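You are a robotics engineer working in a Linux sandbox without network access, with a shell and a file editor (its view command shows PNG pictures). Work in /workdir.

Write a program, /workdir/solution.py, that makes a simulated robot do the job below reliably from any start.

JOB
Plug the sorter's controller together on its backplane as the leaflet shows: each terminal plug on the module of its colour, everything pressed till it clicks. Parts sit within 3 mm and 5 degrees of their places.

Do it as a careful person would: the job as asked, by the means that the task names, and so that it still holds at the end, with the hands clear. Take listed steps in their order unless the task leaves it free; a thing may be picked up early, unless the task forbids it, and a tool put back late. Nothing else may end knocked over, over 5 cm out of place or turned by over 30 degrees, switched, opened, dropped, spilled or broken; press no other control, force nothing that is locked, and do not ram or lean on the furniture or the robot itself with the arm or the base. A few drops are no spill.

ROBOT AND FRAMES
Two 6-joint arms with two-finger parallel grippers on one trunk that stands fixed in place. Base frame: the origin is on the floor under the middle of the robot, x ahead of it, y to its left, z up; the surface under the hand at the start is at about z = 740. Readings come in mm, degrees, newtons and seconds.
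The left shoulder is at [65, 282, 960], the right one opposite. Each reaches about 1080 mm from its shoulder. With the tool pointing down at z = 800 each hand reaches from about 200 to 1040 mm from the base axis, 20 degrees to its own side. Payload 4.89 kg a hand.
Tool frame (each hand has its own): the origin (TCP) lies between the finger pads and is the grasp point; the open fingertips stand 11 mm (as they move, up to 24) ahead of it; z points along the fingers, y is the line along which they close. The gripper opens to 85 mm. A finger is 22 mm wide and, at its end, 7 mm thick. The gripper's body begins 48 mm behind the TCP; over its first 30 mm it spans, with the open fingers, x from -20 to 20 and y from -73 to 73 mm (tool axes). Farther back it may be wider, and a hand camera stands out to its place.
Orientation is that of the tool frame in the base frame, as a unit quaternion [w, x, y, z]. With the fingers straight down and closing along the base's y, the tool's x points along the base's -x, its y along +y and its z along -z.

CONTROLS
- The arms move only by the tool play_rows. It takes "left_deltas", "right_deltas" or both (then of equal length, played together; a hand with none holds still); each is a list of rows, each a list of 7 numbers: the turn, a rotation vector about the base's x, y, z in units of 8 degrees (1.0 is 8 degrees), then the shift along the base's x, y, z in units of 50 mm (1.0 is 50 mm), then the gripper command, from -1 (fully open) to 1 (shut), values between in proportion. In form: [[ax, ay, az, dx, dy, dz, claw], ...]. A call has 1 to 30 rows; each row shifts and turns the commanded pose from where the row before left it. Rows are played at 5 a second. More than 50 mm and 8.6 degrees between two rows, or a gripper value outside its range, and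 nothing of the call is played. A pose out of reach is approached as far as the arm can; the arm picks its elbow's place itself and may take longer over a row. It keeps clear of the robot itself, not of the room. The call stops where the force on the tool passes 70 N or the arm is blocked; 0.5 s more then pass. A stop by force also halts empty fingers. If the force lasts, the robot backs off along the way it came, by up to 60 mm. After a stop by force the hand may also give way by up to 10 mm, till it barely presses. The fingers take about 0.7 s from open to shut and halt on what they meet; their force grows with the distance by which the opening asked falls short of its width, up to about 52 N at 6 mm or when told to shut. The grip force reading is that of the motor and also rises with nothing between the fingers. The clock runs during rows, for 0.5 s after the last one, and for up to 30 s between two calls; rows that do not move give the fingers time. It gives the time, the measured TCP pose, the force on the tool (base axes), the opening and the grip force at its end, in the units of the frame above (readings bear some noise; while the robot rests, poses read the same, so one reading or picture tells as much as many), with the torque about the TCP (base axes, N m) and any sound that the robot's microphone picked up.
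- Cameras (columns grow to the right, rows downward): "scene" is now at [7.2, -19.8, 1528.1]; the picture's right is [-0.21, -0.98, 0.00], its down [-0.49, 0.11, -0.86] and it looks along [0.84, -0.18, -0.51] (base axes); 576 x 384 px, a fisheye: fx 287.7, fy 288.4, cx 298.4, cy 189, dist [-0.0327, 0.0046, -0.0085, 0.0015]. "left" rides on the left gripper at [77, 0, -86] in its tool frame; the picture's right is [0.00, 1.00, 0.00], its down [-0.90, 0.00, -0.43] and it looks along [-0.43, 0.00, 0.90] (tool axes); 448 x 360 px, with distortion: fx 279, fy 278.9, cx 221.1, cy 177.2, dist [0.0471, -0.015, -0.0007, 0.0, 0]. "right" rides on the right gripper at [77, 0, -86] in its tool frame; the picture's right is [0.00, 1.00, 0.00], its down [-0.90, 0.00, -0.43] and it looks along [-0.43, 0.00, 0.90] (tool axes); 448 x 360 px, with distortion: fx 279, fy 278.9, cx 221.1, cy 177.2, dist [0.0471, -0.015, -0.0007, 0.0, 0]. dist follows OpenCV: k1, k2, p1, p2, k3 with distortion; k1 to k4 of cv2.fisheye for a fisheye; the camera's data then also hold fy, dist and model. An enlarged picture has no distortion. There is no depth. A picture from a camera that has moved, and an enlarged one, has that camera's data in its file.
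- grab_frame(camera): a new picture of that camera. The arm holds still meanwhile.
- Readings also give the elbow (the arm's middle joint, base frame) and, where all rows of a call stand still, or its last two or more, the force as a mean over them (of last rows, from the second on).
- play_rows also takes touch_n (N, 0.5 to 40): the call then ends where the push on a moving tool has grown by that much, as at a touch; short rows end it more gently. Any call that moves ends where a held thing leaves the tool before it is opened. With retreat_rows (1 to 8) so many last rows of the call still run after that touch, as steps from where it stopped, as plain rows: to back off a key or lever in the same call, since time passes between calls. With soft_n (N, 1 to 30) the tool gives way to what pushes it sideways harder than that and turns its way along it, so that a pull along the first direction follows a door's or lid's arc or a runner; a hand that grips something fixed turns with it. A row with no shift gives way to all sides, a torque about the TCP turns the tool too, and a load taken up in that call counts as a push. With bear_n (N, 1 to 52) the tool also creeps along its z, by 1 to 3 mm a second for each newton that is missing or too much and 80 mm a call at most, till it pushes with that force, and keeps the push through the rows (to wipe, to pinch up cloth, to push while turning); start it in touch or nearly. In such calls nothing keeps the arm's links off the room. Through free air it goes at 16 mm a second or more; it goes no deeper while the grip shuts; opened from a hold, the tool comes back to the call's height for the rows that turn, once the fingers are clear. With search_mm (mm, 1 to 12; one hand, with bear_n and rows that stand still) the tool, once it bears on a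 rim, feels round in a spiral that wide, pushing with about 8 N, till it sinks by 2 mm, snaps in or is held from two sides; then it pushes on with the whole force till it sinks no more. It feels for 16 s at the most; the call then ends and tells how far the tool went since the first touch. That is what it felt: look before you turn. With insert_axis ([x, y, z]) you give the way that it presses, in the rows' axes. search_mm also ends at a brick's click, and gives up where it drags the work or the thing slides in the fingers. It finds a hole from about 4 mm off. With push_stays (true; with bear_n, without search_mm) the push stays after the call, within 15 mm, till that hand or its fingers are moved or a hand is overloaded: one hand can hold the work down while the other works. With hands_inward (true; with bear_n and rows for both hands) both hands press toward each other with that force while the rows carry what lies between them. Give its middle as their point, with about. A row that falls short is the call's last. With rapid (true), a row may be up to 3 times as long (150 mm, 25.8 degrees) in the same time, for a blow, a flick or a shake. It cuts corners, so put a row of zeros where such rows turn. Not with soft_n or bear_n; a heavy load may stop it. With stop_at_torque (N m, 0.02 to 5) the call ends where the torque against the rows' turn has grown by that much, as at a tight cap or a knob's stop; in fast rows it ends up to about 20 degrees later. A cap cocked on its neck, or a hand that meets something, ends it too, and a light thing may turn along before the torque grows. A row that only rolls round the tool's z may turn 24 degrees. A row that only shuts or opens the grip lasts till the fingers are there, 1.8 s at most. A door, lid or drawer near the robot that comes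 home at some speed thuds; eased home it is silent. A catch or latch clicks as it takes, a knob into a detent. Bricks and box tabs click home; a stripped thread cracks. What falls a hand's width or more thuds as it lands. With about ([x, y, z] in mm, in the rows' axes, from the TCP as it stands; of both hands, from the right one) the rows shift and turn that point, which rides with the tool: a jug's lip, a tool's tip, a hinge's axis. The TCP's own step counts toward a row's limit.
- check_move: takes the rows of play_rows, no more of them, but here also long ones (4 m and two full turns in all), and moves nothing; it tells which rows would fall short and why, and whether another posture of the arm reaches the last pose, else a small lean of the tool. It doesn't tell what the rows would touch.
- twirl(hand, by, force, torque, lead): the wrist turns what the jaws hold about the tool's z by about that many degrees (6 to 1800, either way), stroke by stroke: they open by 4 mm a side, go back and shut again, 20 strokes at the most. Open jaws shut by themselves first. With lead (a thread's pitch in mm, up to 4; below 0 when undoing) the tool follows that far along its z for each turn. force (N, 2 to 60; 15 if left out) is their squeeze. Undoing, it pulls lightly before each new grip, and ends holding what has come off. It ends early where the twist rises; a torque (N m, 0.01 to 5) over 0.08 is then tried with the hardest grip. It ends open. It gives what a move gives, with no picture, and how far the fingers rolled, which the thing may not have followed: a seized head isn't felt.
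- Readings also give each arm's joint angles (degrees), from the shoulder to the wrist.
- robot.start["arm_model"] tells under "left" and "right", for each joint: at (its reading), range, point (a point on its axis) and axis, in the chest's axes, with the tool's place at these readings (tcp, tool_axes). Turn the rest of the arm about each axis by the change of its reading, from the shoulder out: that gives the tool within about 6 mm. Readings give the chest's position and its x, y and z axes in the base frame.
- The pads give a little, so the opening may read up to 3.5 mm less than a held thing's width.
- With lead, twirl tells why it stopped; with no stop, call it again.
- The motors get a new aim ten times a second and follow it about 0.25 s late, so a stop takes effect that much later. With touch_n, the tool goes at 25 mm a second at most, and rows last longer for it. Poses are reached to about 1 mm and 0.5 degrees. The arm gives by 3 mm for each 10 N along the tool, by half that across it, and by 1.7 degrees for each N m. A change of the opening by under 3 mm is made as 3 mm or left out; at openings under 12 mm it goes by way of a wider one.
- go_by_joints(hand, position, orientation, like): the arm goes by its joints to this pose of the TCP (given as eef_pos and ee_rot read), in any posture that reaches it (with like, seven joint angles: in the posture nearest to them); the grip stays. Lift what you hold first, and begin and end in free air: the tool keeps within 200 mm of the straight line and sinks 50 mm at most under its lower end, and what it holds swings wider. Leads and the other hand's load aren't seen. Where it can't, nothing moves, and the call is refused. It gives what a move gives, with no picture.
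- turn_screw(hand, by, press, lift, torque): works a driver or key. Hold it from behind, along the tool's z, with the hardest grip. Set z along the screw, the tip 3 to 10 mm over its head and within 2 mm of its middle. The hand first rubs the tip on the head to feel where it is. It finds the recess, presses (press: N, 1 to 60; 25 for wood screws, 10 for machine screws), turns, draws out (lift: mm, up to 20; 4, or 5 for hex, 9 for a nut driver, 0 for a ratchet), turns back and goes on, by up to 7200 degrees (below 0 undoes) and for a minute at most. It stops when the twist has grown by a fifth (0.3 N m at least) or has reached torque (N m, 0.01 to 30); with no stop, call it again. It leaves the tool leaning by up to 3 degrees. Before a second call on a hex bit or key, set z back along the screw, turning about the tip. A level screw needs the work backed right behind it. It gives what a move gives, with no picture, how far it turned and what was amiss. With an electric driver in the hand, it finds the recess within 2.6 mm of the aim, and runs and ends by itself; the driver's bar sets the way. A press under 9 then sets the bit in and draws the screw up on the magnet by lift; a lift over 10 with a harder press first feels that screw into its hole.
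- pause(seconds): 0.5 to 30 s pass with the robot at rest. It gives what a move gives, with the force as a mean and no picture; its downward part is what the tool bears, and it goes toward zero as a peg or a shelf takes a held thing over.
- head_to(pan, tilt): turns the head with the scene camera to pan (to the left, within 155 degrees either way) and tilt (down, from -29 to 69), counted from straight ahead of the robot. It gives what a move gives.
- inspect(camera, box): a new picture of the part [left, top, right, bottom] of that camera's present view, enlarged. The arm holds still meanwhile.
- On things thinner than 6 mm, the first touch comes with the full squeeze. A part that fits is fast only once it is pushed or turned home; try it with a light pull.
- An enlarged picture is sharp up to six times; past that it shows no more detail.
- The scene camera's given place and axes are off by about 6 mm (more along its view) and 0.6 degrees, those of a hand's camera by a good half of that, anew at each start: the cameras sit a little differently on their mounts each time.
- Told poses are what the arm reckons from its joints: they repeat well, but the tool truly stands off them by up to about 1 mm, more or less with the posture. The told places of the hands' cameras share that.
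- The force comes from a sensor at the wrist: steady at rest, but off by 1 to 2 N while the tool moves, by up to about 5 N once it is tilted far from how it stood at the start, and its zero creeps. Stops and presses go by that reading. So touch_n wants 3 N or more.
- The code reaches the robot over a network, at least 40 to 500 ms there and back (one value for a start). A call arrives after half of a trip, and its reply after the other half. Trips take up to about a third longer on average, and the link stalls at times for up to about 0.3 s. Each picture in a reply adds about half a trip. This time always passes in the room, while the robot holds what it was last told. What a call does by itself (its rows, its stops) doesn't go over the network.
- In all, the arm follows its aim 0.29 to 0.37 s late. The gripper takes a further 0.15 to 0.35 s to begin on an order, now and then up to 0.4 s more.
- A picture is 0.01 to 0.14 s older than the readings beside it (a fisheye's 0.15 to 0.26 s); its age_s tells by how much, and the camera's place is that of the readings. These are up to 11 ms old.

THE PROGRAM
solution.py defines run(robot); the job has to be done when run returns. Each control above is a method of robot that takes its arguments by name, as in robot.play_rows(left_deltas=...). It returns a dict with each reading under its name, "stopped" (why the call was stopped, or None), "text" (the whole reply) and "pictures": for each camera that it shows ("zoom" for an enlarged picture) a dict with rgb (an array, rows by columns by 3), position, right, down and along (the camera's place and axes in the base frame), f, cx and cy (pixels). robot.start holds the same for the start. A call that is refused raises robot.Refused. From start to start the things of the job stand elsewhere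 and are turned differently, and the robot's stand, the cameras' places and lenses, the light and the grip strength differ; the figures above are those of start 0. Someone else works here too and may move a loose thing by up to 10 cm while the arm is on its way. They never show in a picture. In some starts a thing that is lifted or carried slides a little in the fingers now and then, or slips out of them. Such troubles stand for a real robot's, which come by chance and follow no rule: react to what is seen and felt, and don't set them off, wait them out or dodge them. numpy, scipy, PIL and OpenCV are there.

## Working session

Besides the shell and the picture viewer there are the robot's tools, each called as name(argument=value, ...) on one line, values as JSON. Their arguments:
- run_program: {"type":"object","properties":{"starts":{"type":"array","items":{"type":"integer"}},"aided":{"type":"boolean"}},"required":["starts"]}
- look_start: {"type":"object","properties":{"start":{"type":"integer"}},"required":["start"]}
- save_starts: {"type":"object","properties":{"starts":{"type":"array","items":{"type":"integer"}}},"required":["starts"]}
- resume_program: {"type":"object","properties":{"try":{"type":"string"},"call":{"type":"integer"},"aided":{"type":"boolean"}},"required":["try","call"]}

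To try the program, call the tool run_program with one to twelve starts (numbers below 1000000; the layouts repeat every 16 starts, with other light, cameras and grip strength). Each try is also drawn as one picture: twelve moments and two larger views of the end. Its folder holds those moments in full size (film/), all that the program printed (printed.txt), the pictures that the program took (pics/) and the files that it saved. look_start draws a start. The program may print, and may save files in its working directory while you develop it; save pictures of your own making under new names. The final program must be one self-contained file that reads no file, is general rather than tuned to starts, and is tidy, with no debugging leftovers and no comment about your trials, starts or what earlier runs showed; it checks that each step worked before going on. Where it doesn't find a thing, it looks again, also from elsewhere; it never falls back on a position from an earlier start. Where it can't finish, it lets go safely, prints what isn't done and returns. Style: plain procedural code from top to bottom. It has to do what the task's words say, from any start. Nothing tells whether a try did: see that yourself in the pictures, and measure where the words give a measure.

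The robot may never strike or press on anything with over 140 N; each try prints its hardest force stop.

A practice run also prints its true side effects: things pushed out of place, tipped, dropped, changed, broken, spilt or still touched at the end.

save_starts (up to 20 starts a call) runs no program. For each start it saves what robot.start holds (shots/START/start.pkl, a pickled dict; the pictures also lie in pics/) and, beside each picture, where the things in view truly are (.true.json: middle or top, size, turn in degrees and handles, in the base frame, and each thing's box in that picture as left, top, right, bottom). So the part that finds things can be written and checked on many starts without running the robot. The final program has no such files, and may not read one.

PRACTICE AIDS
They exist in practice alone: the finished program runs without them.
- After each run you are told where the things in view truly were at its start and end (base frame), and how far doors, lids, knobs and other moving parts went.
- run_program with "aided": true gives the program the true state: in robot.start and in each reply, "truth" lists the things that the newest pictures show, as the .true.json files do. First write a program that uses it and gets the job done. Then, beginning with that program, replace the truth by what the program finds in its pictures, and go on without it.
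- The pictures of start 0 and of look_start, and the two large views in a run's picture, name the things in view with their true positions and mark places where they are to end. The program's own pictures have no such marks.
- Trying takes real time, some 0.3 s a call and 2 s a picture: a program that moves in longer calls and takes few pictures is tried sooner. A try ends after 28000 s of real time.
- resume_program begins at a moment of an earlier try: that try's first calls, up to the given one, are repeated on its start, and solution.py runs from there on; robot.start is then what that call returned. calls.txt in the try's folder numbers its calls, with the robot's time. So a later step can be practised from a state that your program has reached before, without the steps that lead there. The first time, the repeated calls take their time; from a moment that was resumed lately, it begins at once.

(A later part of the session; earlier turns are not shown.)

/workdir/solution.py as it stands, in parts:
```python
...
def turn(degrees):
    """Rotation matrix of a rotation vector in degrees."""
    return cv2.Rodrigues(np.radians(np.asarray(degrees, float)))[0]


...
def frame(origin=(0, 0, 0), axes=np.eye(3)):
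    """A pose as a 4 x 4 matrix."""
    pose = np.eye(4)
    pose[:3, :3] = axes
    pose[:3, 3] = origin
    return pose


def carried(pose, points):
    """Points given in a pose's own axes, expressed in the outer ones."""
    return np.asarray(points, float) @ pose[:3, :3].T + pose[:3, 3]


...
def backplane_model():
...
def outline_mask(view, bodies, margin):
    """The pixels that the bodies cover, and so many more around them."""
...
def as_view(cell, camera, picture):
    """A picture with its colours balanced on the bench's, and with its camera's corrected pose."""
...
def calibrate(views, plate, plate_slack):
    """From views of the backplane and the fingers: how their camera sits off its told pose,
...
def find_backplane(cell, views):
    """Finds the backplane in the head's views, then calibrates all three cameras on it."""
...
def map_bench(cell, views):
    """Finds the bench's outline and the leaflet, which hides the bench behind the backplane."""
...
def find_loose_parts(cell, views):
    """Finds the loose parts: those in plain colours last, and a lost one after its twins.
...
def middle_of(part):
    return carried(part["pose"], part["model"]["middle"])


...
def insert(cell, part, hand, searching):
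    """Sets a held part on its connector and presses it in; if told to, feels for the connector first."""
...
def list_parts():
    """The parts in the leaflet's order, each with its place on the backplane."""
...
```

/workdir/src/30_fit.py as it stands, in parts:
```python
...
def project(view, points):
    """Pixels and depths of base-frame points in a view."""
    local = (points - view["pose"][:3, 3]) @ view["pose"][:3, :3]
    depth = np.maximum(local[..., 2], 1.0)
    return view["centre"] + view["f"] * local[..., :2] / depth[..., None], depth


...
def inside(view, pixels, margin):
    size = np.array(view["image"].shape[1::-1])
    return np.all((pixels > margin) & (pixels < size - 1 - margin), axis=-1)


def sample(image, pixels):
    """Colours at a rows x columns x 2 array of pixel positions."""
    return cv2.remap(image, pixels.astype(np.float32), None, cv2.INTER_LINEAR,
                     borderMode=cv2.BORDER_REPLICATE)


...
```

run_program(starts=[488,489,490,491,492,493,494,495,496,497,499,501])

```text
start 488: the program ran to its end; ended at 1662 s after 664 calls; force stops 0; side effects: none; picture: runs/019_start488/film.png
truly, at the start (base frame, mm): grey power module middle [946.0, 484.0, 765.0], turned 67.0 degrees; teal processor module middle [1014.0, -91.0, 763.0], turned 169.0 degrees; blue input module middle [772.0, -116.0, 755.0], turned 53.0 degrees; red output module middle [726.0, -292.0, 755.0], turned -153.0 degrees; green analogue module middle [978.0, 346.0, 755.0], turned -157.0 degrees; yellow safety module middle [860.0, 339.0, 755.0], turned 164.0 degrees; black bus end module middle [665.0, 118.0, 750.0], turned 176.0 degrees; grey terminal plug middle [860.0, -88.0, 747.0], turned 148.0 degrees;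 blue terminal plug middle [823.0, -238.0, 747.0], turned 179.0 degrees; red terminal plug middle [1030.0, -225.0, 747.0], turned 7.0 degrees; green terminal plug middle [831.0, -407.0, 747.0], turned 99.0 degrees; yellow terminal plug middle [733.0, 119.0, 747.0], turned -9.0 degrees; orange relay middle [817.0, 540.0, 751.0], turned -11.0 degrees; white timer relay middle [636.0, 201.0, 751.0], turned -88.0 degrees; orange relay middle [715.0, 240.0, 751.0], turned -83.0 degrees; orange relay middle [873.0, 630.0, 751.0], turned 145.0 degrees
truly, at the end (base frame, mm): grey power module middle [892.0, 198.0, 791.0], turned -90.0 degrees; teal processor module middle [892.0, 148.0, 787.0], turned -90.0 degrees; blue input module middle [892.0, 108.0, 791.0], turned -90.0 degrees; red output module middle [892.0, 77.0, 791.0], turned -90.0 degrees; green analogue module middle [892.0, 46.0, 791.0], turned -90.0 degrees; yellow safety module middle [892.0, 14.0, 791.0], turned -90.0 degrees; black bus end module middle [892.0, -13.0, 787.0], turned -90.0 degrees; yellow terminal plug middle [899.0, 13.0, 828.0], turned -90.0 degrees; orange relay middle [806.0, 74.0, 784.0], turned -90.0 degrees; white timer relay middle [806.0, 126.0, 784.0], turned -90.0 degrees; orange relay middle [806.0, 178.0, 784.0], turned -90.0 degrees; orange relay middle [806.0, 22.0, 784.0], turned -90.0 degrees
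All parts are fitted and have clicked home.

start 489: the program ran to its end; ended at 1847 s after 738 calls; force stops 0; side effects: none; picture: runs/019_start489/film.png
truly, at the start (base frame, mm): grey power module middle [853.0, 243.0, 765.0], turned 26.0 degrees; teal processor module middle [812.0, -204.0, 763.0], turned -2.0 degrees; blue input module middle [934.0, -342.0, 755.0], turned 78.0 degrees; red output module middle [670.0, 41.0, 755.0], turned -75.0 degrees; green analogue module middle [844.0, 387.0, 755.0], turned -17.0 degrees; yellow safety module middle [736.0, 130.0, 755.0], turned 85.0 degrees; black bus end module middle [635.0, 148.0, 750.0], turned -57.0 degrees; grey terminal plug middle [725.0, -42.0, 747.0], turned 40.0 degrees; blue terminal plug middle [790.0, -430.0, 747.0], turned 125.0 degrees; red terminal plug middle [857.0, -350.0, 747.0], turned 19.0 degrees; green terminal plug middle [996.0, -135.0, 747.0], turned 127.0 degrees; yellow terminal plug middle [725.0, -280.0, 747.0], turned 109.0 degrees; orange relay middle [702.0, 253.0, 751.0], turned 59.0 degrees; white timer relay middle [1065.0, 455.0, 751.0], turned 173.0 degrees; orange relay middle [996.0, 114.0, 751.0], turned -6.0 degrees; orange relay middle [754.0, 341.0, 751.0], turned 167.0 degrees
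truly, at the end (base frame, mm): grey power module middle [892.0, 98.0, 790.0], turned -90.0 degrees; teal processor module middle [892.0, 48.0, 787.0], turned -90.0 degrees; blue input module middle [892.0, 9.0, 791.0], turned -90.0 degrees; red output module middle [892.0, -23.0, 791.0], turned -90.0 degrees; green analogue module middle [892.0, -55.0, 791.0], turned -90.0 degrees; yellow safety module middle [892.0, -86.0, 791.0], turned -90.0 degrees; black bus end module middle [892.0, -113.0, 787.0], turned -90.0 degrees; orange relay middle [806.0, -78.0, 784.0], turned -90.0 degrees; white timer relay middle [806.0, 26.0, 784.0], turned -90.0 degrees; orange relay middle [806.0, -26.0, 784.0], turned -90.0 degrees; orange relay middle [806.0, 78.0, 784.0], turned -90.0 degrees
grey module: it is no longer where it was
All parts are fitted and have clicked home.

start 490: the program ran to its end; ended at 1919 s after 695 calls; force stops 0; side effects: none; picture: runs/019_start490/film.png
truly, at the start (base frame, mm): grey power module middle [737.0, 386.0, 765.0], turned 8.0 degrees; teal processor module middle [830.0, -338.0, 763.0], turned -149.0 degrees; blue input module middle [640.0, -244.0, 755.0], turned 86.0 degrees; red output module middle [969.0, -368.0, 755.0], turned -111.0 degrees; green analogue module middle [850.0, 265.0, 755.0], turned 9.0 degrees; yellow safety module middle [951.0, 363.0, 755.0], turned -108.0 degrees; black bus end module middle [646.0, 173.0, 750.0], turned 116.0 degrees; grey terminal plug middle [815.0, -552.0, 747.0], turned 163.0 degrees; blue terminal plug middle [742.0, 43.0, 747.0], turned -166.0 degrees; red terminal plug middle [765.0, -421.0, 747.0], turned 140.0 degrees; green terminal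 plug middle [992.0, -258.0, 747.0], turned -170.0 degrees; yellow terminal plug middle [1074.0, -439.0, 747.0], turned -64.0 degrees; orange relay middle [749.0, 164.0, 751.0], turned 132.0 degrees; white timer relay middle [671.0, -120.0, 751.0], turned -106.0 degrees; orange relay middle [975.0, 92.0, 751.0], turned -65.0 degrees; orange relay middle [770.0, 236.0, 751.0], turned 179.0 degrees
truly, at the end (base frame, mm): grey power module middle [892.0, -2.0, 791.0], turned -90.0 degrees; teal processor module middle [892.0, -52.0, 787.0], turned -90.0 degrees; blue input module middle [892.0, -91.0, 791.0], turned -90.0 degrees; red output module middle [892.0, -123.0, 791.0], turned -90.0 degrees; green analogue module middle [892.0, -155.0, 791.0], turned -90.0 degrees; yellow safety module middle [892.0, -186.0, 791.0], turned -90.0 degrees; black bus end module middle [892.0, -213.0, 787.0], turned -90.0 degrees; blue terminal plug middle [899.0, -91.0, 828.0], turned -90.0 degrees; orange relay middle [806.0, -22.0, 784.0], turned -90.0 degrees; white timer relay middle [806.0, -74.0, 784.0], turned -90.0 degrees; orange relay middle [806.0, -178.0, 784.0], turned -90.0 degrees; orange relay middle [806.0, -126.0, 784.0], turned -90.0 degrees
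All parts are fitted and have clicked home.

start 491: the program ran to its end; ended at 1940 s after 731 calls; force stops 0; side effects: none; picture: runs/019_start491/film.png
truly, at the start (base frame, mm): grey power module middle [813.0, 191.0, 765.0], turned -2.0 degrees; teal processor module middle [992.0, -189.0, 763.0], turned -152.0 degrees; blue input module middle [752.0, -501.0, 755.0], turned 130.0 degrees; red output module middle [883.0, -435.0, 755.0], turned 141.0 degrees; green analogue module middle [877.0, 334.0, 755.0], turned -7.0 degrees; yellow safety module middle [888.0, 448.0, 755.0], turned 71.0 degrees; black bus end module middle [753.0, 379.0, 750.0], turned 97.0 degrees; grey terminal plug middle [735.0, -143.0, 747.0], turned 26.0 degrees; blue terminal plug middle [1002.0, -277.0, 747.0], turned -171.0 degrees; red terminal plug middle [801.0, -336.0, 747.0], turned -20.0 degrees; green terminal plug middle [817.0, -231.0, 747.0], turned -51.0 degrees; yellow terminal plug middle [617.0, -364.0, 747.0], turned 85.0 degrees; orange relay middle [720.0, 72.0, 751.0], turned -91.0 degrees; white timer relay middle [695.0, -45.0, 751.0], turned 167.0 degrees; orange relay middle [740.0, 292.0, 751.0], turned -69.0 degrees; orange relay middle [968.0, 446.0, 751.0], turned -136.0 degrees
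truly, at the end (base frame, mm): grey power module middle [892.0, 98.0, 790.0], turned -90.0 degrees; teal processor module middle [892.0, 48.0, 787.0], turned -90.0 degrees; blue input module middle [892.0, 8.0, 791.0], turned -90.0 degrees; red output module middle [892.0, -23.0, 791.0], turned -90.0 degrees; green analogue module middle [892.0, -54.0, 791.0], turned -90.0 degrees; yellow safety module middle [892.0, -86.0, 791.0], turned -90.0 degrees; black bus end module middle [892.0, -112.0, 787.0], turned -90.0 degrees; orange relay middle [806.0, 78.0, 784.0], turned -90.0 degrees; white timer relay middle [806.0, 26.0, 784.0], turned -90.0 degrees; orange relay middle [806.0, -78.0, 784.0], turned -90.0 degrees; orange relay middle [806.0, -26.0, 784.0], turned -90.0 degrees
red module: stopped in row 23 (right hand): the held thing left the tool
All parts are fitted and have clicked home.

start 492: the program ran to its end; ended at 1738 s after 664 calls; force stops 0; side effects: none; picture: runs/019_start492/film.png
truly, at the start (base frame, mm): grey power module middle [1034.0, 321.0, 765.0], turned -138.0 degrees; teal processor module middle [848.0, -483.0, 763.0], turned -12.0 degrees; blue input module middle [873.0, -374.0, 755.0], turned 41.0 degrees; red output module middle [681.0, -310.0, 755.0], turned -69.0 degrees; green analogue module middle [876.0, 198.0, 755.0], turned 13.0 degrees; yellow safety module middle [921.0, 287.0, 755.0], turned 80.0 degrees; black bus end module middle [807.0, 336.0, 750.0], turned -145.0 degrees; grey terminal plug middle [624.0, -404.0, 747.0], turned 2.0 degrees; blue terminal plug middle [795.0, -176.0, 747.0], turned 59.0 degrees; red terminal plug middle [781.0, -519.0, 747.0], turned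 -167.0 degrees; yellow terminal plug middle [747.0, 15.0, 747.0], turned 65.0 degrees; orange relay middle [849.0, 486.0, 751.0], turned 33.0 degrees; white timer relay middle [915.0, 437.0, 751.0], turned -17.0 degrees; orange relay middle [685.0, 159.0, 751.0], turned 31.0 degrees; orange relay middle [647.0, 278.0, 751.0], turned 150.0 degrees
truly, at the end (base frame, mm): grey power module middle [892.0, 98.0, 790.0], turned -90.0 degrees; teal processor module middle [892.0, 48.0, 787.0], turned -90.0 degrees; blue input module middle [892.0, 9.0, 791.0], turned -90.0 degrees; red output module middle [892.0, -23.0, 791.0], turned -90.0 degrees; green analogue module middle [892.0, -54.0, 791.0], turned -90.0 degrees; yellow safety module middle [892.0, -86.0, 791.0], turned -90.0 degrees; black bus end module middle [892.0, -113.0, 787.0], turned -90.0 degrees; orange relay middle [806.0, -78.0, 784.0], turned -90.0 degrees; white timer relay middle [806.0, 26.0, 784.0], turned -90.0 degrees; orange relay middle [806.0, -26.0, 784.0], turned -90.0 degrees; orange relay middle [806.0, 78.0, 784.0], turned -90.0 degrees
All parts are fitted and have clicked home.

start 493: the program ran to its end; ended at 1742 s after 658 calls; force stops 0; side effects: none; picture: runs/019_start493/film.png
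truly, at the start (base frame, mm): grey power module middle [875.0, 196.0, 765.0], turned 149.0 degrees; teal processor module middle [751.0, -308.0, 763.0], turned -99.0 degrees; blue input module middle [737.0, -578.0, 755.0], turned -54.0 degrees; red output module middle [724.0, -419.0, 755.0], turned -168.0 degrees; green analogue module middle [997.0, 375.0, 755.0], turned -9.0 degrees; yellow safety module middle [742.0, 73.0, 755.0], turned -80.0 degrees; black bus end module middle [1025.0, 220.0, 750.0], turned -166.0 degrees; grey terminal plug middle [871.0, -587.0, 747.0], turned 67.0 degrees; red terminal plug middle [726.0, -152.0, 747.0], turned -158.0 degrees; green terminal plug middle [691.0, -57.0, 747.0], turned -1.0 degrees; yellow terminal plug middle [866.0, -340.0, 747.0], turned -23.0 degrees; orange relay middle [783.0, 147.0, 751.0], turned -21.0 degrees; white timer relay middle [859.0, 67.0, 751.0], turned -169.0 degrees; orange relay middle [603.0, 123.0, 751.0], turned -4.0 degrees; orange relay middle [822.0, 289.0, 751.0], turned 173.0 degrees
truly, at the end (base frame, mm): grey power module middle [892.0, -2.0, 790.0], turned -90.0 degrees; teal processor module middle [892.0, -52.0, 787.0], turned -90.0 degrees; blue input module middle [892.0, -91.0, 791.0], turned -90.0 degrees; red output module middle [892.0, -123.0, 791.0], turned -90.0 degrees; green analogue module middle [892.0, -155.0, 791.0], turned -90.0 degrees; yellow safety module middle [892.0, -186.0, 791.0], turned -90.0 degrees; black bus end module middle [892.0, -213.0, 787.0], turned -90.0 degrees; red terminal plug middle [899.0, -123.0, 828.0], turned -90.0 degrees; green terminal plug middle [899.0, -155.0, 828.0], turned -90.0 degrees; orange relay middle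 [806.0, -178.0, 784.0], turned -90.0 degrees; white timer relay middle [806.0, -74.0, 784.0], turned -90.0 degrees; orange relay middle [806.0, -22.0, 784.0], turned -90.0 degrees; orange relay middle [806.0, -126.0, 784.0], turned -90.0 degrees
All parts are fitted and have clicked home.

start 494: the program ran to its end; ended at 2328 s after 844 calls; force stops 0; side effects: none; picture: runs/019_start494/film.png
truly, at the start (base frame, mm): grey power module middle [942.0, 274.0, 765.0], turned -60.0 degrees; teal processor module middle [662.0, 8.0, 763.0], turned 159.0 degrees; blue input module middle [803.0, -195.0, 755.0], turned 46.0 degrees; red output module middle [1075.0, -170.0, 755.0], turned 77.0 degrees; green analogue module middle [645.0, 281.0, 755.0], turned -12.0 degrees; yellow safety module middle [912.0, 505.0, 755.0], turned -27.0 degrees; black bus end module middle [732.0, 284.0, 769.0], turned 141.0 degrees; grey terminal plug middle [722.0, -166.0, 747.0], turned 128.0 degrees; blue terminal plug middle [993.0, -17.0, 747.0], turned -148.0 degrees; red terminal plug middle [860.0, -373.0, 747.0], turned 102.0 degrees; green terminal plug middle [937.0, -233.0, 747.0], turned 179.0 degrees; yellow terminal plug middle [987.0, -78.0, 747.0], turned -133.0 degrees; orange relay middle [873.0, 405.0, 751.0], turned 27.0 degrees; white timer relay middle [738.0, 185.0, 751.0], turned -137.0 degrees; orange relay middle [815.0, 526.0, 751.0], turned 118.0 degrees; orange relay middle [823.0, 258.0, 751.0], turned 82.0 degrees
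truly, at the end (base frame, mm): grey power module middle [942.0, 274.0, 765.0], turned -60.0 degrees; teal processor module middle [662.0, 8.0, 763.0], turned 159.0 degrees; blue input module middle [803.0, -195.0, 755.0], turned 46.0 degrees; red output module middle [1075.0, -170.0, 755.0], turned 77.0 degrees; green analogue module middle [645.0, 281.0, 755.0], turned -12.0 degrees; yellow safety module middle [912.0, 505.0, 755.0], turned -27.0 degrees; black bus end module middle [732.0, 284.0, 769.0], turned 141.0 degrees; grey terminal plug middle [722.0, -166.0, 747.0], turned 128.0 degrees; yellow terminal plug middle [987.0, -78.0, 747.0], turned -133.0 degrees; orange relay middle [873.0, 405.0, 751.0], turned 27.0 degrees; white timer relay middle [738.0, 185.0, 751.0], turned -137.0 degrees; orange relay middle [815.0, 526.0, 751.0], turned 118.0 degrees; orange relay middle [823.0, 258.0, 751.0], turned 82.0 degrees
red module: it is nowhere to be seen
red module: it is nowhere to be seen
Stopped: the red module could not be fitted
Not fitted: grey module, teal module, blue module, red module, green module, yellow module, black module, grey plug, blue plug, red plug, green plug, yellow plug, orange relay, white relay, orange relay, orange relay

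start 495: the program ran to its end; ended at 2279 s after 889 calls; force stops 0; side effects: none; picture: runs/019_start495/film.png
truly, at the start (base frame, mm): grey power module middle [830.0, 449.0, 765.0], turned -23.0 degrees; teal processor module middle [888.0, -439.0, 763.0], turned 106.0 degrees; blue input module middle [891.0, -265.0, 755.0], turned 43.0 degrees; red output module middle [636.0, -247.0, 755.0], turned 156.0 degrees; green analogue module middle [973.0, 243.0, 755.0], turned -20.0 degrees; yellow safety module middle [995.0, 133.0, 755.0], turned -56.0 degrees; black bus end module middle [619.0, 131.0, 750.0], turned -174.0 degrees; grey terminal plug middle [663.0, -42.0, 747.0], turned -77.0 degrees; blue terminal plug middle [982.0, -326.0, 747.0], turned 28.0 degrees; red terminal plug middle [795.0, -171.0, 747.0], turned -123.0 degrees; green terminal plug middle [695.0, -147.0, 747.0], turned -117.0 degrees; yellow terminal plug middle [801.0, -327.0, 747.0], turned -180.0 degrees; orange relay middle [876.0, 338.0, 751.0], turned -132.0 degrees; white timer relay middle [986.0, 50.0, 751.0], turned -131.0 degrees; orange relay middle [829.0, 208.0, 751.0], turned -41.0 degrees; orange relay middle [726.0, 97.0, 751.0], turned -2.0 degrees
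truly, at the end (base frame, mm): grey power module middle [892.0, 98.0, 790.0], turned -90.0 degrees; teal processor module middle [892.0, 48.0, 787.0], turned -90.0 degrees; blue input module middle [892.0, 9.0, 791.0], turned -90.0 degrees; red output module middle [892.0, -23.0, 791.0], turned -90.0 degrees; green analogue module middle [892.0, -55.0, 791.0], turned -90.0 degrees; yellow safety module middle [892.0, -86.0, 791.0], turned -90.0 degrees; black bus end module middle [892.0, -113.0, 787.0], turned -90.0 degrees; orange relay middle [806.0, -78.0, 784.0], turned -90.0 degrees; white timer relay middle [806.0, 26.0, 784.0], turned -90.0 degrees; orange relay middle [806.0, 78.0, 784.0], turned -90.0 degrees; orange relay middle [806.0, -26.0, 784.0], turned -90.0 degrees
yellow module: it is no longer where it was
grey module: stopped in row 8 (left hand): the held thing left the tool
red module: it has shifted in the fingers
red module: stopped in row 10 (right hand): the held thing left the tool
green module: stopped in row 30 (left hand): the held thing left the tool
All parts are fitted and have clicked home.

start 496: the program ran to its end; ended at 1732 s after 672 calls; force stops 0; side effects: none; picture: runs/019_start496/film.png
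truly, at the start (base frame, mm): grey power module middle [962.0, 335.0, 765.0], turned 24.0 degrees; teal processor module middle [620.0, -160.0, 763.0], turned 81.0 degrees; blue input module middle [941.0, -408.0, 755.0], turned -85.0 degrees; red output module middle [618.0, -374.0, 755.0], turned -88.0 degrees; green analogue module middle [1004.0, 454.0, 755.0], turned -121.0 degrees; yellow safety module middle [848.0, 323.0, 755.0], turned -151.0 degrees; black bus end module middle [833.0, 438.0, 750.0], turned -56.0 degrees; grey terminal plug middle [1003.0, -273.0, 747.0], turned -12.0 degrees; blue terminal plug middle [614.0, -16.0, 747.0], turned 150.0 degrees; red terminal plug middle [913.0, -295.0, 747.0], turned -17.0 degrees; green terminal plug middle [793.0, -289.0, 747.0], turned -57.0 degrees; yellow terminal plug middle [684.0, -27.0, 747.0], turned 28.0 degrees; orange relay middle [774.0, 237.0, 751.0], turned 150.0 degrees; white timer relay middle [671.0, 175.0, 751.0], turned -20.0 degrees; orange relay middle [764.0, 344.0, 751.0], turned 11.0 degrees; orange relay middle [652.0, 333.0, 751.0], turned -169.0 degrees
truly, at the end (base frame, mm): grey power module middle [892.0, 148.0, 790.0], turned -90.0 degrees; teal processor module middle [892.0, 98.0, 787.0], turned -90.0 degrees; blue input module middle [892.0, 58.0, 791.0], turned -90.0 degrees; red output module middle [892.0, 27.0, 791.0], turned -90.0 degrees; green analogue module middle [892.0, -5.0, 791.0], turned -90.0 degrees; yellow safety module middle [892.0, -36.0, 791.0], turned -90.0 degrees; black bus end module middle [892.0, -63.0, 787.0], turned -90.0 degrees; orange relay middle [806.0, 128.0, 784.0], turned -90.0 degrees; white timer relay middle [806.0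, 76.0, 784.0], turned -90.0 degrees; orange relay middle [806.0, 24.0, 784.0], turned -90.0 degrees; orange relay middle [806.0, -28.0, 784.0], turned -90.0 degrees
All parts are fitted and have clicked home.

start 497: the program ran to its end; ended at 1755 s after 665 calls; force stops 0; side effects: none; picture: runs/019_start497/film.png
truly, at the start (base frame, mm): grey power module middle [688.0, 198.0, 765.0], turned 28.0 degrees; teal processor module middle [652.0, -340.0, 763.0], turned 158.0 degrees; blue input module middle [872.0, -348.0, 755.0], turned 35.0 degrees; red output module middle [703.0, -126.0, 755.0], turned 56.0 degrees; green analogue module middle [842.0, 315.0, 755.0], turned 133.0 degrees; yellow safety module middle [1016.0, 5.0, 755.0], turned 108.0 degrees; black bus end module middle [694.0, 337.0, 750.0], turned -154.0 degrees; grey terminal plug middle [687.0, -265.0, 747.0], turned 54.0 degrees; blue terminal plug middle [954.0, -187.0, 747.0], turned 63.0 degrees; red terminal plug middle [1085.0, -277.0, 747.0], turned 136.0 degrees; green terminal plug middle [727.0, -448.0, 747.0], turned -22.0 degrees; yellow terminal plug middle [868.0, -210.0, 747.0], turned 63.0 degrees; orange relay middle [958.0, 317.0, 751.0], turned -154.0 degrees; white timer relay middle [651.0, -22.0, 751.0], turned -139.0 degrees; orange relay middle [833.0, 194.0, 751.0], turned -126.0 degrees; orange relay middle [728.0, 21.0, 751.0], turned 16.0 degrees
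truly, at the end (base frame, mm): grey power module middle [892.0, 98.0, 790.0], turned -90.0 degrees; teal processor module middle [892.0, 48.0, 787.0], turned -90.0 degrees; blue input module middle [892.0, 9.0, 791.0], turned -90.0 degrees; red output module middle [892.0, -23.0, 791.0], turned -90.0 degrees; green analogue module middle [892.0, -55.0, 791.0], turned -90.0 degrees; yellow safety module middle [892.0, -86.0, 791.0], turned -90.0 degrees; black bus end module middle [892.0, -113.0, 787.0], turned -90.0 degrees; blue terminal plug middle [899.0, 9.0, 828.0], turned -90.0 degrees; yellow terminal plug middle [899.0, -86.0, 828.0], turned -90.0 degrees; orange relay middle [806.0, -78.0, 784.0], turned -90.0 degrees; white timer relay middle [806.0, 26.0, 784.0], turned -90.0 degrees; orange relay middle [806.0, 78.0, 784.0], turned -90.0 degrees; orange relay middle [806.0, -26.0, 784.0], turned -90.0 degrees
All parts are fitted and have clicked home.

start 499: the program ran to its end; ended at 2388 s after 935 calls; force stops 0; side effects: none; picture: runs/019_start499/film.png
truly, at the start (base frame, mm): grey power module middle [788.0, 306.0, 765.0], turned -102.0 degrees; teal processor module middle [739.0, -161.0, 763.0], turned 67.0 degrees; blue input module middle [732.0, -375.0, 755.0], turned 28.0 degrees; red output module middle [678.0, 106.0, 755.0], turned 122.0 degrees; green analogue module middle [969.0, 283.0, 755.0], turned 49.0 degrees; yellow safety module middle [891.0, 587.0, 755.0], turned 19.0 degrees; black bus end module middle [950.0, 439.0, 750.0], turned -148.0 degrees; grey terminal plug middle [857.0, -72.0, 747.0], turned 99.0 degrees; blue terminal plug middle [756.0, -82.0, 747.0], turned 169.0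 degrees; red terminal plug middle [963.0, -335.0, 747.0], turned -80.0 degrees; green terminal plug middle [820.0, -150.0, 747.0], turned 155.0 degrees; yellow terminal plug middle [1012.0, -147.0, 747.0], turned 114.0 degrees; orange relay middle [740.0, 537.0, 751.0], turned 33.0 degrees; white timer relay middle [994.0, 18.0, 751.0], turned 137.0 degrees; orange relay middle [871.0, 288.0, 751.0], turned -174.0 degrees; orange relay middle [662.0, 275.0, 751.0], turned -121.0 degrees
truly, at the end (base frame, mm): grey power module middle [892.0, 198.0, 790.0], turned -90.0 degrees; teal processor module middle [892.0, 148.0, 787.0], turned -90.0 degrees; blue input module middle [892.0, 108.0, 791.0], turned -90.0 degrees; red output module middle [892.0, 77.0, 791.0], turned -90.0 degrees; green analogue module middle [892.0, 45.0, 791.0], turned -90.0 degrees; yellow safety module middle [892.0, 14.0, 791.0], turned -90.0 degrees; black bus end module middle [892.0, -13.0, 787.0], turned -90.0 degrees; orange relay middle [806.0, 178.0, 784.0], turned -90.0 degrees; white timer relay middle [806.0, 126.0, 784.0], turned -90.0 degrees; orange relay middle [806.0, 22.0, 784.0], turned -90.0 degrees; orange relay middle [806.0, 74.0, 784.0], turned -90.0 degrees
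green module: stopped in row 23 (left hand): the held thing left the tool
blue plug: stopped in row 13 (left hand): the held thing left the tool
orange relay: stopped in row 30 (left hand): the held thing left the tool
orange relay: stopped in row 17 (left hand): the held thing left the tool
All parts are fitted and have clicked home.

start 501: the program ran to its end; ended at 1918 s after 750 calls; force stops 0; side effects: none; picture: runs/019_start501/film.png
truly, at the start (base frame, mm): grey power module middle [852.0, 427.0, 765.0], turned 89.0 degrees; teal processor module middle [931.0, -222.0, 763.0], turned -53.0 degrees; blue input module middle [874.0, -103.0, 755.0], turned -67.0 degrees; red output module middle [732.0, -323.0, 755.0], turned 37.0 degrees; green analogue module middle [755.0, 581.0, 755.0], turned 143.0 degrees; yellow safety module middle [633.0, 228.0, 755.0], turned -16.0 degrees; black bus end module middle [993.0, 241.0, 750.0], turned 170.0 degrees; grey terminal plug middle [1012.0, 158.0, 747.0], turned -108.0 degrees; blue terminal plug middle [1015.0, -315.0, 747.0], turned -71.0 degrees; red terminal plug middle [686.0, -208.0, 747.0], turned 24.0 degrees; green terminal plug middle [704.0, -115.0, 747.0], turned -171.0 degrees; yellow terminal plug middle [710.0, -17.0, 747.0], turned 175.0 degrees; orange relay middle [725.0, 60.0, 751.0], turned -129.0 degrees; white timer relay middle [674.0, 381.0, 751.0], turned 101.0 degrees; orange relay middle [846.0, 332.0, 751.0], turned 0.0 degrees; orange relay middle [729.0, 227.0, 751.0], turned 120.0 degrees
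truly, at the end (base frame, mm): grey power module middle [892.0, 198.0, 790.0], turned -90.0 degrees; teal processor module middle [892.0, 148.0, 787.0], turned -90.0 degrees; blue input module middle [892.0, 108.0, 791.0], turned -90.0 degrees; red output module middle [892.0, 77.0, 791.0], turned -90.0 degrees; green analogue module middle [892.0, 46.0, 791.0], turned -90.0 degrees; yellow safety module middle [892.0, 13.0, 791.0], turned -90.0 degrees; black bus end module middle [892.0, -13.0, 787.0], turned -90.0 degrees; grey terminal plug middle [899.0, 198.0, 828.0], turned -90.0 degrees; yellow terminal plug middle [899.0, 13.0, 828.0], turned -90.0 degrees; orange relay middle [806.0, 178.0, 784.0], turned -90.0 degrees; white timer relay middle [806.0, 126.0, 784.0], turned -90.0 degrees; orange relay middle [806.0, 74.0, 784.0], turned -90.0 degrees; orange relay middle [806.0, 22.0, 784.0], turned -90.0 degrees
blue plug: it did not come along
All parts are fitted and have clicked home.
```

```bash
cd /workdir && du -sh runs/019_start494/pics && ls runs/019_start494/pics | grep png | wc -l && mkdir -p dev/keep && cp -r runs/019_start494 dev/keep/ && head -90 runs/019_start494/calls.txt | tr '\n' ';' ; echo; ls runs/019_start494/pics | grep png | head -60 | tr '\n' ' '; echo; cat runs/019_start494/pics/$(ls runs/019_start494/pics | grep zoom.json | head -1); ls dev; cat build.py
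```

```text
86M	runs/019_start494/pics
373
1 4.3 s play_rows;2 8.9 s play_rows;3 10.2 s head_to;4 10.3 s inspect;5 12.0 s head_to;6 12.1 s inspect;7 14.0 s head_to;8 14.1 s inspect;9 15.7 s head_to;10 15.9 s inspect;11 17.4 s head_to;12 17.6 s inspect;13 19.3 s head_to;14 19.4 s inspect;15 21.1 s head_to;16 21.3 s inspect;17 23.0 s head_to;18 23.1 s inspect;19 24.7 s head_to;20 24.9 s inspect;21 26.7 s head_to;22 33.7 s play_rows;23 33.9 s inspect;24 37.0 s play_rows;25 37.2 s inspect;26 40.4 s play_rows;27 40.6 s inspect;28 44.1 s play_rows;29 44.3 s inspect;30 52.7 s play_rows;31 59.6 s play_rows;32 59.8 s inspect;33 62.1 s play_rows;34 62.3 s inspect;35 65.5 s play_rows;36 65.7 s inspect;37 68.0 s play_rows;38 68.2 s inspect;39 104.9 s play_rows;40 106.1 s head_to;41 106.2 s inspect;42 107.8 s head_to;43 108.0 s inspect;44 109.8 s head_to;45 110.0 s inspect;46 111.6 s head_to;47 111.8 s inspect;48 113.3 s head_to;49 113.5 s inspect;50 115.1 s head_to;51 115.3 s inspect;52 117.0 s head_to;53 117.1 s inspect;54 118.8 s head_to;55 119.0 s inspect;56 120.5 s head_to;57 120.7 s inspect;58 122.5 s head_to;59 153.1 s play_rows;60 154.6 s play_rows;61 154.7 s inspect;62 157.9 s play_rows;63 158.1 s inspect;64 162.3 s play_rows;65 162.4 s inspect;66 166.8 s play_rows;67 167.0 s inspect;68 170.2 s play_rows;69 170.4 s inspect;70 178.7 s play_rows;71 181.8 s play_rows;72 181.9 s inspect;73 185.1 s play_rows;74 185.3 s inspect;75 189.5 s play_rows;76 189.7 s inspect;77 193.9 s play_rows;78 194.2 s inspect;79 197.4 s play_rows;80 197.6 s inspect;81 206.2 s play_rows;82 209.1 s play_rows;83 209.2 s inspect;84 212.4 s play_rows;85 212.6 s inspect;86 216.8 s play_rows;87 217.0 s inspect;88 220.8 s play_rows;89 220.9 s inspect;90 224.5 s play_rows;
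000_left.png 000_right.png 000_scene.png 005_zoom.png 007_zoom.png 010_zoom.png 012_zoom.png 014_zoom.png 017_zoom.png 019_zoom.png 021_zoom.png 024_zoom.png 028_zoom.png 030_zoom.png 033_zoom.png 035_zoom.png 040_zoom.png 042_zoom.png 045_zoom.png 047_zoom.png 051_zoom.png 053_zoom.png 055_zoom.png 058_zoom.png 060_zoom.png 062_zoom.png 064_zoom.png 067_zoom.png 069_zoom.png 074_zoom.png 076_zoom.png 079_zoom.png 081_zoom.png 083_zoom.png 087_zoom.png 089_zoom.png 092_zoom.png 094_zoom.png 096_zoom.png 100_zoom.png 102_zoom.png 104_zoom.png 107_zoom.png 109_zoom.png 113_zoom.png 115_zoom.png 117_zoom.png 120_zoom.png 122_zoom.png 126_zoom.png 128_zoom.png 130_zoom.png 132_zoom.png 135_zoom.png 138_zoom.png 141_zoom.png 143_zoom.png 145_zoom.png 147_zoom.png 153_zoom.png 
{"position": [5.0, 0.1, 1515.9], "right": [0.001, -1.0, 0.0], "down": [-0.6145, -0.0006, -0.7889], "along": [0.7889, 0.0008, -0.6145], "f": 1454.6, "cx": 289.8, "cy": 290.5, "age_s": 0.241}c1.py
c2.py
dbg.py
dragtest.py
ed.py
head.py
keep
kin.py
lib0.py
load.py
look_only.py
m1.py
m2.py
m3.py
measure.py
ortho.py
sab.py
sab2.py
solution_final.py
src_016
src_017
stats.py
t1.py
t10.py
t2.py
t3.py
t4.py
t5.py
t6.py
t7.py
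t8.py
t9.py
truth.py
v.py
import glob,sys
src=''.join(open(f).read().rstrip('\n')+'\n\n\n' for f in sorted(glob.glob('/workdir/src/*.py'))).rstrip('\n')+'\n'
if 'final' in sys.argv: src=''.join(l for l in src.splitlines(True) if not l.rstrip().endswith('#dbg'))
else: src+='\n\n'+open('/workdir/dev/dbg.py').read()+''.join(open(f).read() for f in sys.argv[1:])
compile(src,'solution.py','exec'); open('/workdir/solution.py','w').write(src); print(len(src.splitlines()),'lines')
```

```bash
cd /workdir && python3 - <<'EOF'
import glob,cv2,numpy as np
fs=sorted(glob.glob('runs/019_start494/pics/*zoom.png'))[:3]
ims=[cv2.imread(f) for f in fs]; print([i.shape for i in ims],fs)
cv2.imwrite('/tmp/v.png',np.hstack([ims[0],ims[2]]))
EOF
```

```text
[(576, 576, 3), (576, 576, 3), (576, 576, 3)] ['runs/019_start494/pics/005_zoom.png', 'runs/019_start494/pics/007_zoom.png', 'runs/019_start494/pics/010_zoom.png']
```

View /tmp/v.png

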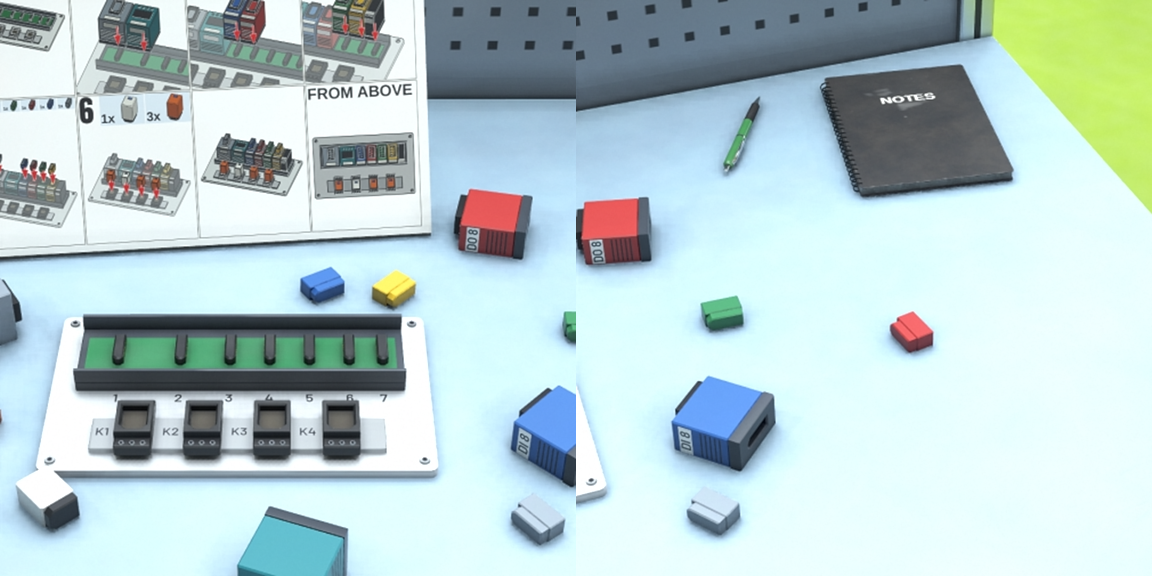

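```bash
cd /workdir && cat > dev/off.py <<'EOF'
import sys,glob,json,cv2,numpy as np
sys.path.insert(0,'/workdir')
import solution as S
def pic(f):
    d=json.load(open(f[:-4]+'.json')); d['rgb']=cv2.imread(f)[...,::-1].copy(); return d
def stock(folder, tweak=lambda p:p):
    cell={"parts":S.list_parts(),"held":None,"out":set(),"mount":dict.fromkeys(["left","right","scene"],np.eye(4)),"plate":S.frame((2000,0,740)),"keep clear":[]}
    cell["leaflet"]=S.backplane_model(),cell["plate"]
    fs=sorted(glob.glob(folder+'/pics/*zoom.png'),key=lambda f:int(f.split('/')[-1].split('_')[0]))[:9]
    views=[S.as_view(cell,"scene",tweak(pic(f))) for f in fs]
    class Done(Exception): pass
    def stop(*a,**k): raise Done
    old=S.look_down; S.look_down=stop
    try: S.find_backplane(cell,views)
    except Done: pass
    finally: S.look_down=old
    y=round(cell['plate'][1,3]/50)*50
    cell['plate']=S.frame((892,y,740),S.turn(-90*S.Z))
    for v in views[:3]:
        try:
            cell['mount']['scene'],_=S.calibrate([v],cell['plate'],0.01); break
        except S.Trouble: pass
    for v in views: v.update(pose=v['told']@cell['mount']['scene'],bench=740.)
    for p in cell['parts']: p['home']=cell['plate']@p['seat']
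    S.map_bench(cell,views)
    return cell,views
def extent(cell):
    m,p=cell['leaflet']; c=S.carried(p,[(m['middle'][0]-m['half'][0],0,0),(m['middle'][0]+m['half'][0],0,0)]); return c[:,:2].round().tolist()
def sheet(cell,views,out='/tmp/v.png'):
    ims=[]
    for v in views:
        im=np.clip(v['image'],0,255).copy(); im[v['bare']]=im[v['bare']]*.6+np.array([0,100,0])
        m=S.outline_mask(v,[cell['leaflet']],0); im[m]=im[m]*.7+np.array([70,0,70])
        ims.append(cv2.resize(im,(384,384)))
    o=[8,1,0,2,3]; top=np.hstack([ims[i] for i in o]); bot=np.hstack([ims[i] for i in (7,6,5,4)]+[0*ims[0]])
    cv2.imwrite(out,cv2.resize(np.vstack([top,bot])[...,::-1],None,fx=.8,fy=.8).astype(np.uint8))
if __name__=='__main__':
    cell,views=stock(sys.argv[1]); print(extent(cell),cell['bench outline'].reshape(-1,2).round().tolist())
    S.find_loose_parts(cell,views)
    for p in cell['parts']: print(p['name'],None if p['pose'] is None else S.middle_of(p).round())
    sheet(cell,views)
EOF
python3 dev/off.py dev/keep/019_start494; mkdir -p dev/heads; for d in runs/019_*; do n=$(basename $d); mkdir -p dev/heads/$n/pics; for f in $(ls $d/pics | grep 'zoom.png' | sort -n | head -17); do cp $d/pics/$f $d/pics/${f%.png}.json dev/heads/$n/pics/; done; done; du -sh dev/heads; ls -d runs/*/pics | head -30
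```

```text
[[1029.0, 334.0], [1084.0, -274.0]] [[1222.0, 740.0], [722.0, 750.0], [532.0, 665.0], [477.0, 640.0], [472.0, 635.0], [457.0, 615.0], [457.0, -630.0], [467.0, -640.0], [1222.0, -640.0]]
grey module [941. 274. 765.]
teal module [660.   7. 763.]
blue module [ 803. -195.  755.]
red module None
green module [645. 280. 755.]
yellow module [911. 504. 755.]
black module [733. 285. 769.]
grey plug [ 721. -166.  748.]
blue plug [993. -16. 748.]
red plug [ 860. -373.  748.]
green plug [ 937. -233.  748.]
yellow plug [987. -77. 748.]
orange relay [872. 405. 751.]
white relay [739. 186. 751.]
orange relay [823. 258. 751.]
orange relay [814. 525. 751.]
64M	dev/heads
runs/002_start1/pics
runs/019_start488/pics
runs/019_start489/pics
runs/019_start490/pics
runs/019_start491/pics
runs/019_start492/pics
runs/019_start493/pics
runs/019_start494/pics
runs/019_start495/pics
runs/019_start496/pics
runs/019_start497/pics
runs/019_start499/pics
runs/019_start501/pics
```

View /tmp/v.png

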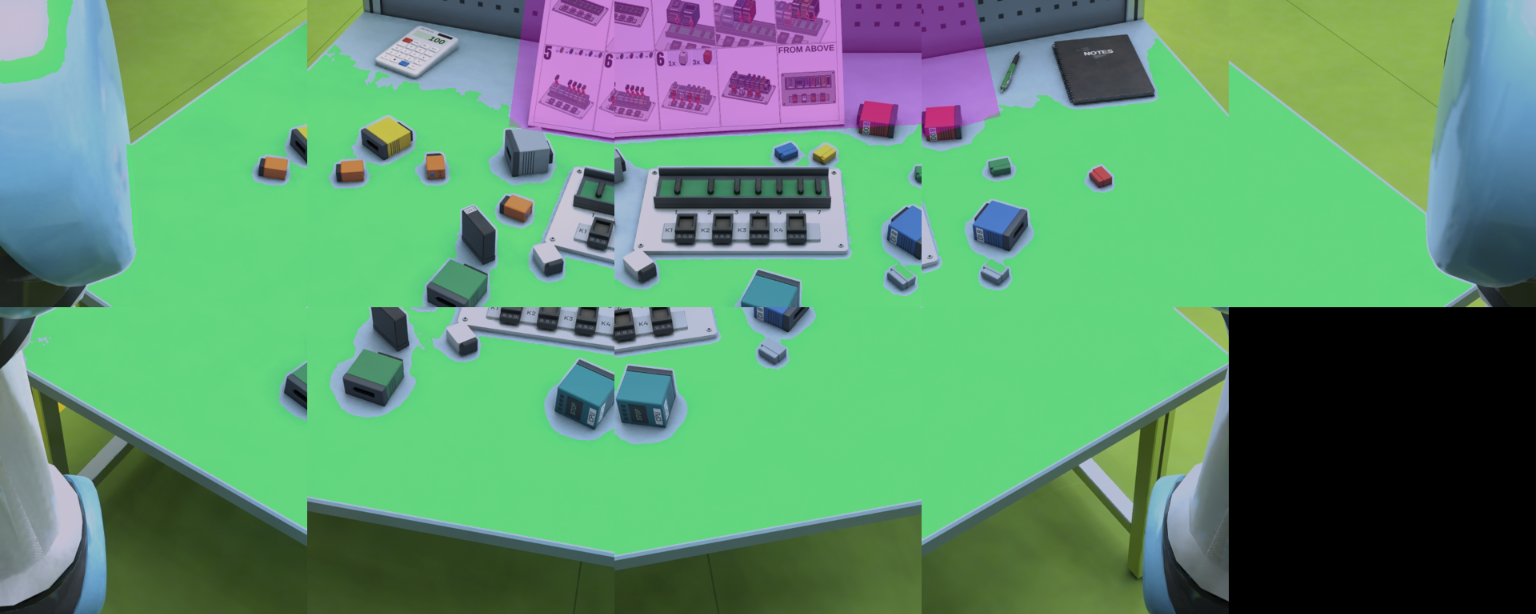

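```bash
cd /workdir && nproc && cat > /tmp/t.py <<'EOF'
import sys; sys.path.insert(0,'/workdir/dev')
from off import *
import pickle
from multiprocessing import Pool
def one(d):
    cell,views=stock(d); pickle.dump((cell,views),open('/tmp/'+d.split('start')[-1]+'.pkl','wb'))
    m,p=cell['leaflet']
    a,h=np.meshgrid(np.arange(-380,380,1.),np.arange(120,-20,-1.))
    pts=S.carried(p,np.dstack([a,0*a,h])); im=np.zeros(a.shape+(3,),np.float32)
    for v in views[::-1]:
        px,_=S.project(v,pts); k=S.inside(v,px,2); im[k]=S.sample(v['image'],px)[k]
    im=np.clip(im,0,255).astype(np.uint8)[...,::-1].copy()
    for s in(-1,1):
        x=int(380+m['middle'][0]+s*m['half'][0]); cv2.line(im,(x,0),(x,140),(0,0,255),1)
    cv2.putText(im,d[-3:]+' %d'%(2*m['half'][0]),(3,14),0,.5,(0,255,255),1)
    return im
if __name__=='__main__':
    ims=Pool(4).map(one,sorted(glob.glob('dev/heads/*')))
    cv2.imwrite('/tmp/v.png',np.hstack([np.vstack(ims[:6]),np.vstack(ims[6:])]))
EOF
time OMP_NUM_THREADS=1 OPENBLAS_NUM_THREADS=1 python3 /tmp/t.py
```

```text
2
real	0m12.142s
user	0m21.079s
sys	0m0.866s
```

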